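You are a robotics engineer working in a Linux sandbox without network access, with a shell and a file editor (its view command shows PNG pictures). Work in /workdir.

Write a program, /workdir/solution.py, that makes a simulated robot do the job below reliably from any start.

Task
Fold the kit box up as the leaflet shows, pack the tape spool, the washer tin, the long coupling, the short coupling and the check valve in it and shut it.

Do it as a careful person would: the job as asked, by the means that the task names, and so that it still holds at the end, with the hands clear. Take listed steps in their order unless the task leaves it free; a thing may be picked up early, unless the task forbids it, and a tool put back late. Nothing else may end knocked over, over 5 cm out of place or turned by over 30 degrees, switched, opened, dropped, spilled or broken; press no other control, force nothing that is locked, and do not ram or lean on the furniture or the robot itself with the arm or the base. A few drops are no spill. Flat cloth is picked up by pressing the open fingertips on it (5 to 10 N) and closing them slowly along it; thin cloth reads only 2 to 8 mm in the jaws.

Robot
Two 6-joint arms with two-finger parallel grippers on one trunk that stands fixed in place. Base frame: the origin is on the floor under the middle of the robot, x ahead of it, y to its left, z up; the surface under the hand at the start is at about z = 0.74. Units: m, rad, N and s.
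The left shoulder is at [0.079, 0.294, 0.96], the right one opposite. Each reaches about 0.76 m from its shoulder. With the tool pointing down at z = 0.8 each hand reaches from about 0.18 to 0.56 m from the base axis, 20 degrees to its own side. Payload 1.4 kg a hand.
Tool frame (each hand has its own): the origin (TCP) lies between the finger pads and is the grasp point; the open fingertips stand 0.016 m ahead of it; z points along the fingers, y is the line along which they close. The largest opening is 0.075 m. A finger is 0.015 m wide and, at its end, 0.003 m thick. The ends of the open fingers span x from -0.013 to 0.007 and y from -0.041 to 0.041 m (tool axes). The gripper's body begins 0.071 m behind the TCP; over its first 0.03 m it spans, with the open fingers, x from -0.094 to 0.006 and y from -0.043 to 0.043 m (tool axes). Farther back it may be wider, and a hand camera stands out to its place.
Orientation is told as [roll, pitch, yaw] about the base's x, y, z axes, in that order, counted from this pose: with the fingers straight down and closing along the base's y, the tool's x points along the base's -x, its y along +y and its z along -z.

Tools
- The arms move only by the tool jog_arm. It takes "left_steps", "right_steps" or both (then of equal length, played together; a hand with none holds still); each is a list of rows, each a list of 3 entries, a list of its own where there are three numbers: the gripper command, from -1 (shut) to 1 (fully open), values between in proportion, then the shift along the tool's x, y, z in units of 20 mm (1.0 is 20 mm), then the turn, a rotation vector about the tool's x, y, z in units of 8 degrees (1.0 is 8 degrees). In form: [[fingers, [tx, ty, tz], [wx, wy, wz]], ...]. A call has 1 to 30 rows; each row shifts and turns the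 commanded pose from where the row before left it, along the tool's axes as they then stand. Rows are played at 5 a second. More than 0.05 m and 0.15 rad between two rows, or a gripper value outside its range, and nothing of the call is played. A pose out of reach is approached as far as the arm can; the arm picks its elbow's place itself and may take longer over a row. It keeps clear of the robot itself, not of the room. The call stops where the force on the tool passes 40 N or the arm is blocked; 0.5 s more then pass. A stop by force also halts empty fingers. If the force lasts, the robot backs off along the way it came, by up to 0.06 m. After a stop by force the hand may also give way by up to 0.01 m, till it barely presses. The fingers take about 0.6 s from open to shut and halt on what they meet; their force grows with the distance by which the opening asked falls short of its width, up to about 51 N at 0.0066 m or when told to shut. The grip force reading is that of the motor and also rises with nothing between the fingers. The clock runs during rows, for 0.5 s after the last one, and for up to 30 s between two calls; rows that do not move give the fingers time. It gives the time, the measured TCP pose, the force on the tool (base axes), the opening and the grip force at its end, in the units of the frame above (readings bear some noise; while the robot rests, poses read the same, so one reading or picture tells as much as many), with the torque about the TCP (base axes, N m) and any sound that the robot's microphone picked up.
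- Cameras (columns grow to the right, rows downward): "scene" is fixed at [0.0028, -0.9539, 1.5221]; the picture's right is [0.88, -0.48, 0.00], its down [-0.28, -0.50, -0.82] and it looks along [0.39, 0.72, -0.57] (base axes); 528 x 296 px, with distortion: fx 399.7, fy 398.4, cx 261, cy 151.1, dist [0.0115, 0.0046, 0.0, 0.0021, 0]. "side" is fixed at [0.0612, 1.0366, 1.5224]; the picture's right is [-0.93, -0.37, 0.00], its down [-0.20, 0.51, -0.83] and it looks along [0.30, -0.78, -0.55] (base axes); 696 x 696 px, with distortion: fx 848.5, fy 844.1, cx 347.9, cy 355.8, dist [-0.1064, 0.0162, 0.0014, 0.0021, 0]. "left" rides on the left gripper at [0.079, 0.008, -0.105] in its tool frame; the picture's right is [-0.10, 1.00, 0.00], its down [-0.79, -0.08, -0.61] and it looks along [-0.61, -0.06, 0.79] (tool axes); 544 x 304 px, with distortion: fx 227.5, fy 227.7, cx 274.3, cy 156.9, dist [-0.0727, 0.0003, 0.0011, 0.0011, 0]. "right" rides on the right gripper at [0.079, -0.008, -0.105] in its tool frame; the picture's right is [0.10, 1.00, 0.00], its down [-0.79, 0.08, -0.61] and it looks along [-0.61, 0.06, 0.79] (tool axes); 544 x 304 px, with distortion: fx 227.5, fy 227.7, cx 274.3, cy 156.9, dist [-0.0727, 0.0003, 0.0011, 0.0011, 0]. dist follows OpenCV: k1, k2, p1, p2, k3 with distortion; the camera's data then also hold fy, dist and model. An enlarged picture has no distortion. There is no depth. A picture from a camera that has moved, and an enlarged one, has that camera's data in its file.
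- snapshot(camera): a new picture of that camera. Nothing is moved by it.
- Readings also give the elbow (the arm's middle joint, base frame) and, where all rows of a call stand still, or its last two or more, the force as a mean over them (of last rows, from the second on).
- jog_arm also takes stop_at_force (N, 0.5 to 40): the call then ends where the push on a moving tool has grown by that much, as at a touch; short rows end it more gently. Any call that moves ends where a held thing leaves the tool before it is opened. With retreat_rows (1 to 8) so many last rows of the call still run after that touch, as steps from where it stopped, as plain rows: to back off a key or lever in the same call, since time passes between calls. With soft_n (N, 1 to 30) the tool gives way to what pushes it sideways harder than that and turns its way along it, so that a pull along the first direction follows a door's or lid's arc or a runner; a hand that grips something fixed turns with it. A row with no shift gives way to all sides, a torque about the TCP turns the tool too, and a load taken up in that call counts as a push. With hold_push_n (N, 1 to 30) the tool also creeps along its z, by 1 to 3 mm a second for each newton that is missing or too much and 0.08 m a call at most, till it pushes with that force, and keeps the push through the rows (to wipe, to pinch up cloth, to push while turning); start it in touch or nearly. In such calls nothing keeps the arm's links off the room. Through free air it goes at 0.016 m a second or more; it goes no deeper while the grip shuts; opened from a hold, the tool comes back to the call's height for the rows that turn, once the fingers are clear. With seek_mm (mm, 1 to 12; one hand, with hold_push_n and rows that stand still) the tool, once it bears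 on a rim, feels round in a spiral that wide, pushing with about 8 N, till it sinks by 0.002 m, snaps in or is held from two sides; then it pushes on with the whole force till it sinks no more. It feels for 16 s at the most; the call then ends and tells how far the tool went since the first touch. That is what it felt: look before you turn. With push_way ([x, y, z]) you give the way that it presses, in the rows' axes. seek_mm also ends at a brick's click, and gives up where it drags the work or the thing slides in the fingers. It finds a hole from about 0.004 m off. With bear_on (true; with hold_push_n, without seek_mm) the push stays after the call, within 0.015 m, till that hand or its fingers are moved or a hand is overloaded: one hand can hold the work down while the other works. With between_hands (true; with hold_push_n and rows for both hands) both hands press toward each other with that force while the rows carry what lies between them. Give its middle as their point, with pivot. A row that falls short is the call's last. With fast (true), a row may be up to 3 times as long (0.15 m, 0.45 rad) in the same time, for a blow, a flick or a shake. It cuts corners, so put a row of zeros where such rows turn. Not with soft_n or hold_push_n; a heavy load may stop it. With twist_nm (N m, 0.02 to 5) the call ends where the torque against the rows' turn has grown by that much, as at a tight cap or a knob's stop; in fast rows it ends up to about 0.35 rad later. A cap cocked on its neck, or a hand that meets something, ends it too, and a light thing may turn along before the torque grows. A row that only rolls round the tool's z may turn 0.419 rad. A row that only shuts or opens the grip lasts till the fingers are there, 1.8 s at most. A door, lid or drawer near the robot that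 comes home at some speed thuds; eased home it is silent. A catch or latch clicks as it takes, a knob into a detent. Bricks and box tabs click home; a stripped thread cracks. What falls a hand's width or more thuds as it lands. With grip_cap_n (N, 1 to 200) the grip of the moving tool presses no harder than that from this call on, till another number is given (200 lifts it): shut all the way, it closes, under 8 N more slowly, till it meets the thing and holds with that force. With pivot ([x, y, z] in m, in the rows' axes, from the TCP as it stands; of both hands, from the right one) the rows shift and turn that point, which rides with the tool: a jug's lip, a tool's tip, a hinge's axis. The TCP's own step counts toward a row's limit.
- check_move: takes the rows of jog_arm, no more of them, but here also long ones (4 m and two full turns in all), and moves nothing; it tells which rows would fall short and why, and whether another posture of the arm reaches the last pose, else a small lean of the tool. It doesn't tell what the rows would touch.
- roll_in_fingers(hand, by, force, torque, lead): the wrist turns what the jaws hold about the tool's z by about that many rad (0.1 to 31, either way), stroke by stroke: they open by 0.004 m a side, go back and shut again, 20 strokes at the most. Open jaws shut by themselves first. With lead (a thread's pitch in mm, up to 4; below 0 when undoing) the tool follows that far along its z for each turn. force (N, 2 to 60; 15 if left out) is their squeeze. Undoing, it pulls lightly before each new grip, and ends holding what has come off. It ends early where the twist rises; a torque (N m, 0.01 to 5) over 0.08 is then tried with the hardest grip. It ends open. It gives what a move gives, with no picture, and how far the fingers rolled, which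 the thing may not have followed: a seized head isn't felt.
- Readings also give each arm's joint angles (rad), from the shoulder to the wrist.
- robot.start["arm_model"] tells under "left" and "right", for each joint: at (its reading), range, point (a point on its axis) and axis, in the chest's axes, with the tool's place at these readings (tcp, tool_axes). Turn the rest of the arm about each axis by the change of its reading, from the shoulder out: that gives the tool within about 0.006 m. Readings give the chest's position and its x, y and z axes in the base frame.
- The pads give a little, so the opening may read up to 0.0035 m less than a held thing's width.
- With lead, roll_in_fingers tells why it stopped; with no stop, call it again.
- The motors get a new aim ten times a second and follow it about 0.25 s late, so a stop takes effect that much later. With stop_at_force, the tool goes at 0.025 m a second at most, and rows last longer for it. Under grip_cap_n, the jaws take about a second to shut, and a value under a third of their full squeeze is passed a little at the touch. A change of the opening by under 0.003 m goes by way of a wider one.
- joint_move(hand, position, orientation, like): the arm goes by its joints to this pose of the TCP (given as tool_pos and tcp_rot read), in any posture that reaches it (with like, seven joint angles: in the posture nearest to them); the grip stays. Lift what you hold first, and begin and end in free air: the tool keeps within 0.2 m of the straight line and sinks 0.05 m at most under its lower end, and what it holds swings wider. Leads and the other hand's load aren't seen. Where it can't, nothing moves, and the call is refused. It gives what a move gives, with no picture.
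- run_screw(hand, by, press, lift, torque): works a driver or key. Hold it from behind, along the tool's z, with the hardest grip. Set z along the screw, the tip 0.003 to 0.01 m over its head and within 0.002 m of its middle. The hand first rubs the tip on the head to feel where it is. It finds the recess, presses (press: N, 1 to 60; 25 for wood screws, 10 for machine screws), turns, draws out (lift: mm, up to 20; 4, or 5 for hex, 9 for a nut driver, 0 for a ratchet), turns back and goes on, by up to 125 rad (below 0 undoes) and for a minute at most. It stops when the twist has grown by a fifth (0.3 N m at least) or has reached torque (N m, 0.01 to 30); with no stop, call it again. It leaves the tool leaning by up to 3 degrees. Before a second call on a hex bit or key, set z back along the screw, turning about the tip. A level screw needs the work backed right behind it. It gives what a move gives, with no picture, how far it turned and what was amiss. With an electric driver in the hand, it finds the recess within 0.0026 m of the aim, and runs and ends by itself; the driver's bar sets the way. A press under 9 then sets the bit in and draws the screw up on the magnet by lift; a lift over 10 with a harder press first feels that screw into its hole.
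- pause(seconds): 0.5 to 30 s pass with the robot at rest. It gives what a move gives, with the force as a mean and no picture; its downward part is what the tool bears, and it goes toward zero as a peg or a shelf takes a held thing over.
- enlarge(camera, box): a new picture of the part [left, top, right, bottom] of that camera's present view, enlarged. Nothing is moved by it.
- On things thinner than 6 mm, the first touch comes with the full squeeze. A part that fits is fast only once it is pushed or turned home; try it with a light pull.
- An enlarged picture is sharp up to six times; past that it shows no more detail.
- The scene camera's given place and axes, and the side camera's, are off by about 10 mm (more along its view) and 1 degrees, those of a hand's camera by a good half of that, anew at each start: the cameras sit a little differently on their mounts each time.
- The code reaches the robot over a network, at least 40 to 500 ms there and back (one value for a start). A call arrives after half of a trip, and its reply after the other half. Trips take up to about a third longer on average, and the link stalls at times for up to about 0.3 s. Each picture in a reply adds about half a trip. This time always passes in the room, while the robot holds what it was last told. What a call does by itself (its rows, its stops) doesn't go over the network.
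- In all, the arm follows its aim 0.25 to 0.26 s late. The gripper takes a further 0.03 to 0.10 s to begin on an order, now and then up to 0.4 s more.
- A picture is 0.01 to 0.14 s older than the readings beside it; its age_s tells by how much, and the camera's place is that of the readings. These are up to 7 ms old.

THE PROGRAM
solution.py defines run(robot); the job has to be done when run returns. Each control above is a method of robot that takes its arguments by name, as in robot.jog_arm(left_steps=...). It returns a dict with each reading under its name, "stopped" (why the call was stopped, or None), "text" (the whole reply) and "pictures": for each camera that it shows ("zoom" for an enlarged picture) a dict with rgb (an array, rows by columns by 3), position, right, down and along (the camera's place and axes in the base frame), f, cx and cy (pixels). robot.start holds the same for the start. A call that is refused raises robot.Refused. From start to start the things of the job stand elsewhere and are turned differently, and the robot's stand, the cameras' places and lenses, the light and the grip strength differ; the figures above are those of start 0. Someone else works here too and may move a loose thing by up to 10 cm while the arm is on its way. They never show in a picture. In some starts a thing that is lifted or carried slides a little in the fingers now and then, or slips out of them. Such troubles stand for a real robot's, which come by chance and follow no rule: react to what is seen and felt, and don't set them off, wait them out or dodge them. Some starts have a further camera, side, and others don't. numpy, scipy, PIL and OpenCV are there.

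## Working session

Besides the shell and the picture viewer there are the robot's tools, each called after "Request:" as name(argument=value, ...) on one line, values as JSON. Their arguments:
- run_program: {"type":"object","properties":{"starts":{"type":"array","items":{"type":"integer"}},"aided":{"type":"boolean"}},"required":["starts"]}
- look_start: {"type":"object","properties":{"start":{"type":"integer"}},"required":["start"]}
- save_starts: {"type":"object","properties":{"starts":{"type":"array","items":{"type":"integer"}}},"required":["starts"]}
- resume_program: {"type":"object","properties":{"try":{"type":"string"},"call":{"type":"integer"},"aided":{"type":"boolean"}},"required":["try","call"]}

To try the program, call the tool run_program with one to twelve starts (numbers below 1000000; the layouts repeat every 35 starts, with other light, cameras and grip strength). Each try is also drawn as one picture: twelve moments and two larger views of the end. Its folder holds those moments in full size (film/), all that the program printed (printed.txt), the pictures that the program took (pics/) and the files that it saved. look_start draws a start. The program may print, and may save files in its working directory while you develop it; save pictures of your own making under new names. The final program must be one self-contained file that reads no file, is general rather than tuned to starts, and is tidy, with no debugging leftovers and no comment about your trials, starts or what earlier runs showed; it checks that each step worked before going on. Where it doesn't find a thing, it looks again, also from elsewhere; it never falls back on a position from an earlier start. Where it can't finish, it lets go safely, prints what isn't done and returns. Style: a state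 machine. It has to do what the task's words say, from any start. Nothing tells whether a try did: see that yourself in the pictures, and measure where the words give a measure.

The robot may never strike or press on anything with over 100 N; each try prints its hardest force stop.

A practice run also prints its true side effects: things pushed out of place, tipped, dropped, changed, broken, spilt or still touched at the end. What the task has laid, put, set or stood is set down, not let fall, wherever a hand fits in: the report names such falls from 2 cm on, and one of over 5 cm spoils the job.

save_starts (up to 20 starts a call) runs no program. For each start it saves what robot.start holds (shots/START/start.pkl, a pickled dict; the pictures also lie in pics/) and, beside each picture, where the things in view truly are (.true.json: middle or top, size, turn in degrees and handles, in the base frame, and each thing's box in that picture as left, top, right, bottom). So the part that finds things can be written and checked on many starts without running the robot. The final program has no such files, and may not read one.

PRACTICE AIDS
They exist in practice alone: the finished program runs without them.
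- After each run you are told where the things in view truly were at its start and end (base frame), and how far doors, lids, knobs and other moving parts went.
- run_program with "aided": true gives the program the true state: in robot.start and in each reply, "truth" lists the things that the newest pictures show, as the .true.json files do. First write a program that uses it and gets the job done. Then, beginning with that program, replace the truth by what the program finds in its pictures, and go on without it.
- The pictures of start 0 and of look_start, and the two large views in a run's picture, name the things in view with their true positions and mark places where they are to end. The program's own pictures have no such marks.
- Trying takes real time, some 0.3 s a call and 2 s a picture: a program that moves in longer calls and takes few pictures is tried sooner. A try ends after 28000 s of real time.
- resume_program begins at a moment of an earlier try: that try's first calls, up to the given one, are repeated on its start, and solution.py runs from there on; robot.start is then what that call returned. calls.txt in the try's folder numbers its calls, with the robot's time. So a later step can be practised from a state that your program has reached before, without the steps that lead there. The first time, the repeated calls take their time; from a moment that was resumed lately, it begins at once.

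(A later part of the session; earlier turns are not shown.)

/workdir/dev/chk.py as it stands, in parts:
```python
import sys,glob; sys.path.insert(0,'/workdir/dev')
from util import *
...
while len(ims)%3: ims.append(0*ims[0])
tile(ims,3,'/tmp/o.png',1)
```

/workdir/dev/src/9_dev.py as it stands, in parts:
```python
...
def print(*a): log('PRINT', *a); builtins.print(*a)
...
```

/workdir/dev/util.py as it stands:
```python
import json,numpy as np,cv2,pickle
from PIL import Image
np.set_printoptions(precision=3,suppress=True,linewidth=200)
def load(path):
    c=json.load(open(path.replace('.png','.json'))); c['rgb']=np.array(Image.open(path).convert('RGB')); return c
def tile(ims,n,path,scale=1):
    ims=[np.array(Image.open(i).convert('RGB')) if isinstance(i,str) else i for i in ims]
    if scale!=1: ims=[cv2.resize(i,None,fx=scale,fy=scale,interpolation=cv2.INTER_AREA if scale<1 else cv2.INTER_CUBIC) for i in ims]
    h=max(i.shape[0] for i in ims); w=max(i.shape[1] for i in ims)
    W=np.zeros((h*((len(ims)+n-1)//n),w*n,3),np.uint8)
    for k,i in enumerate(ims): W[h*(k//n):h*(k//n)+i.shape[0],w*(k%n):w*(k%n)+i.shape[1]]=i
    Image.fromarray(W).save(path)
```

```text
truly, parts that move: kit box left lid wing turns from 90 (shut) to 0 (open) degrees: 0 at the start, 0 to 172 on the way, 91.5 at the end; kit box left back ear turns from 90 (shut) to 0 (open) degrees: 0 at the start, -78.9 to 166.4 on the way, 89.5 at the end; kit box lid turns from 90 (shut) to 0 (open) degrees: 0 at the start, -1.1 to 95 on the way, 94.3 at the end; kit box back wall turns from 90 (shut) to 0 (open) degrees: -0 at the start, -1.6 to 90.5 on the way, 87.7 at the end; kit box lid flap turns from 90 (shut) to 0 (open) degrees: 0 at the start, 0 to 123.1 on the way, 84 at the end;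 kit box left side turns from 90 (shut) to 0 (open) degrees: 0 at the start, 0 to 161.8 on the way, 90.3 at the end; kit box right lid wing turns from 90 (shut) to 0 (open) degrees: 0 at the start, 0 to 172 on the way, 91.7 at the end; kit box right back ear turns from 90 (shut) to 0 (open) degrees: 0 at the start, -74.8 to 165.8 on the way, 89.5 at the end
The box is folded, packed and shut.
```

```bash
cd /workdir; cmp solution.py dev/final_v4.py && cmp solution.py runs/092_start420034/solution.py && echo same; python - <<'E'
import sys,glob; sys.path.insert(0,'/workdir/dev')
from util import *
ims=[]
def add(f,t):
    im=cv2.resize(np.array(Image.open(f).convert('RGB')),(272,152),interpolation=cv2.INTER_AREA); cv2.putText(im,t,(3,14),0,.45,(255,0,0),1); ims.append(im)
for s in (35020,70022,245028,280029,350032,385033):
    add(sorted(glob.glob(f'runs/092_start{s}/pics/*.png'),key=lambda f:int(f.split('/')[-1].split('_')[0]))[-7],str(s))
for d in sorted(glob.glob('runs/09[12]_*')): add(sorted(glob.glob(d+'/film/*.png'))[-1],d.split('start')[-1])
tile(ims,6,'/tmp/o.png',1)
print(sorted({int(d.split('start')[-1])%35 for d in glob.glob('runs/09[012]_*')})==list(range(35)))
E
cat runs/09[012]_*/printed.txt | sed 's/While [^:]*: //' | sort | uniq -c; echo $(ls runs/092_start350032/pics | grep png | tail -20 | sed 's/.png//'); sed -n 1,26p solution.py
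```

```text
same
True
     36 The box is folded, packed and shut.
      5 a move fell short.
      2 a move was stopped.
      6 the check valve isn't in the fingers.
      1 the long coupling isn't in the fingers.
      1 the short coupling isn't in the fingers.
528_left 529_right 547_left 548_right 556_left 567_left 582_right 593_right 606_right 622_left 623_right 626_right 628_right 645_left 648_left 649_right 688_left 689_right 696_left 697_right
"""Fold the kit box, pack the five parts in it and shut it.

Lengths are in mm, angles in degrees unless they belong to joints, forces in N.
World axes are those of the robot's base, with z = 0 on the table top.
"""
import contextlib
import copy
import enum
import itertools
import re

import cv2
import numpy as np
from scipy.ndimage import map_coordinates
from scipy.spatial import cKDTree
from scipy.spatial.distance import cdist
from scipy.spatial.transform import Rotation

TABLE_HEIGHT = 740.0
UP = np.array([0.0, 0.0, 1.0])


class Setback(Exception):
    """A step went wrong; it may be tried again."""
```

View /tmp/o.png

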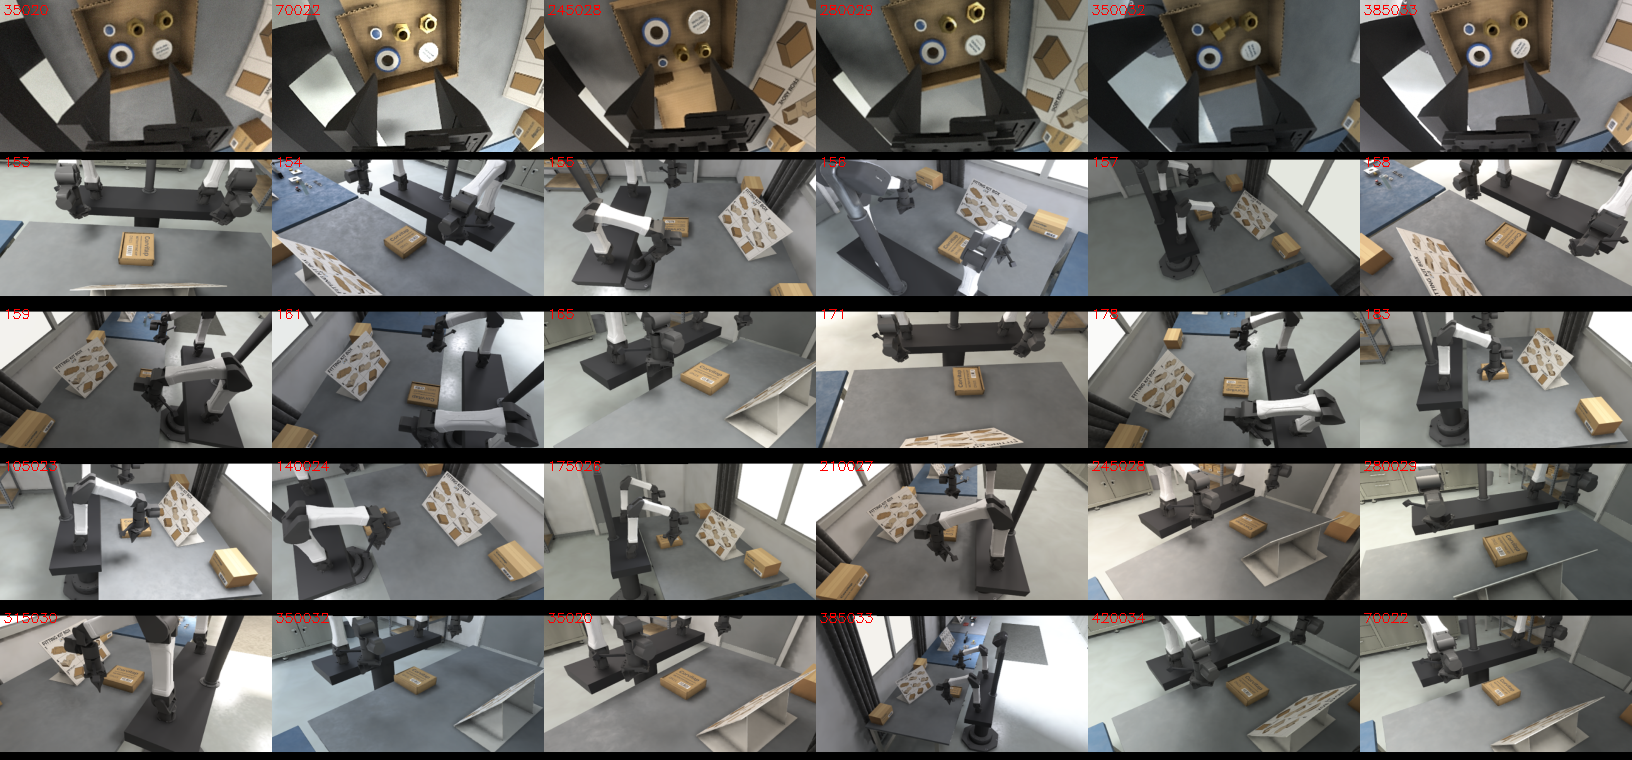

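```bash
cd /workdir; python - <<'E'
import sys,glob; sys.path.insert(0,'/workdir/dev')
from util import *
ims=[]
for f in ('606_right','626_right','628_right','645_left'):
    im=np.array(Image.open(f'runs/092_start350032/pics/{f}.png').convert('RGB'))[:230,110:430].copy(); im=np.uint8(255*(im/255)**.7); cv2.putText(im,f,(5,20),0,.6,(255,0,0),2); ims.append(im)
tile(ims,4,'/tmp/o.png',1.1)
E
```

```text
(no output)
```

View /tmp/o.png

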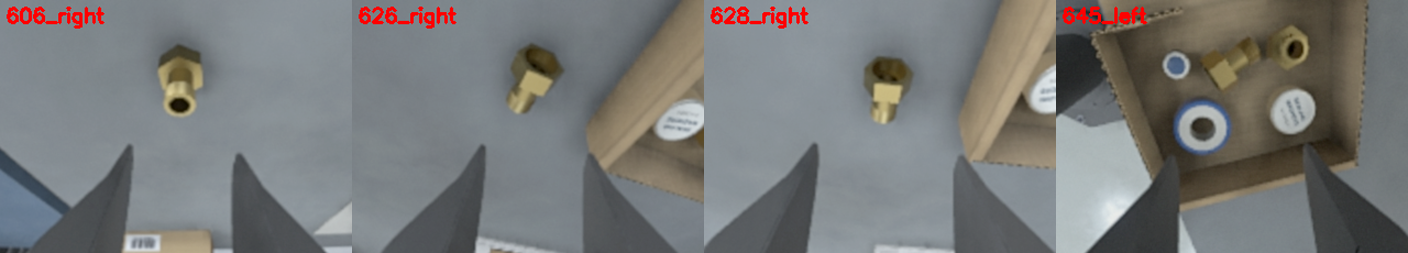

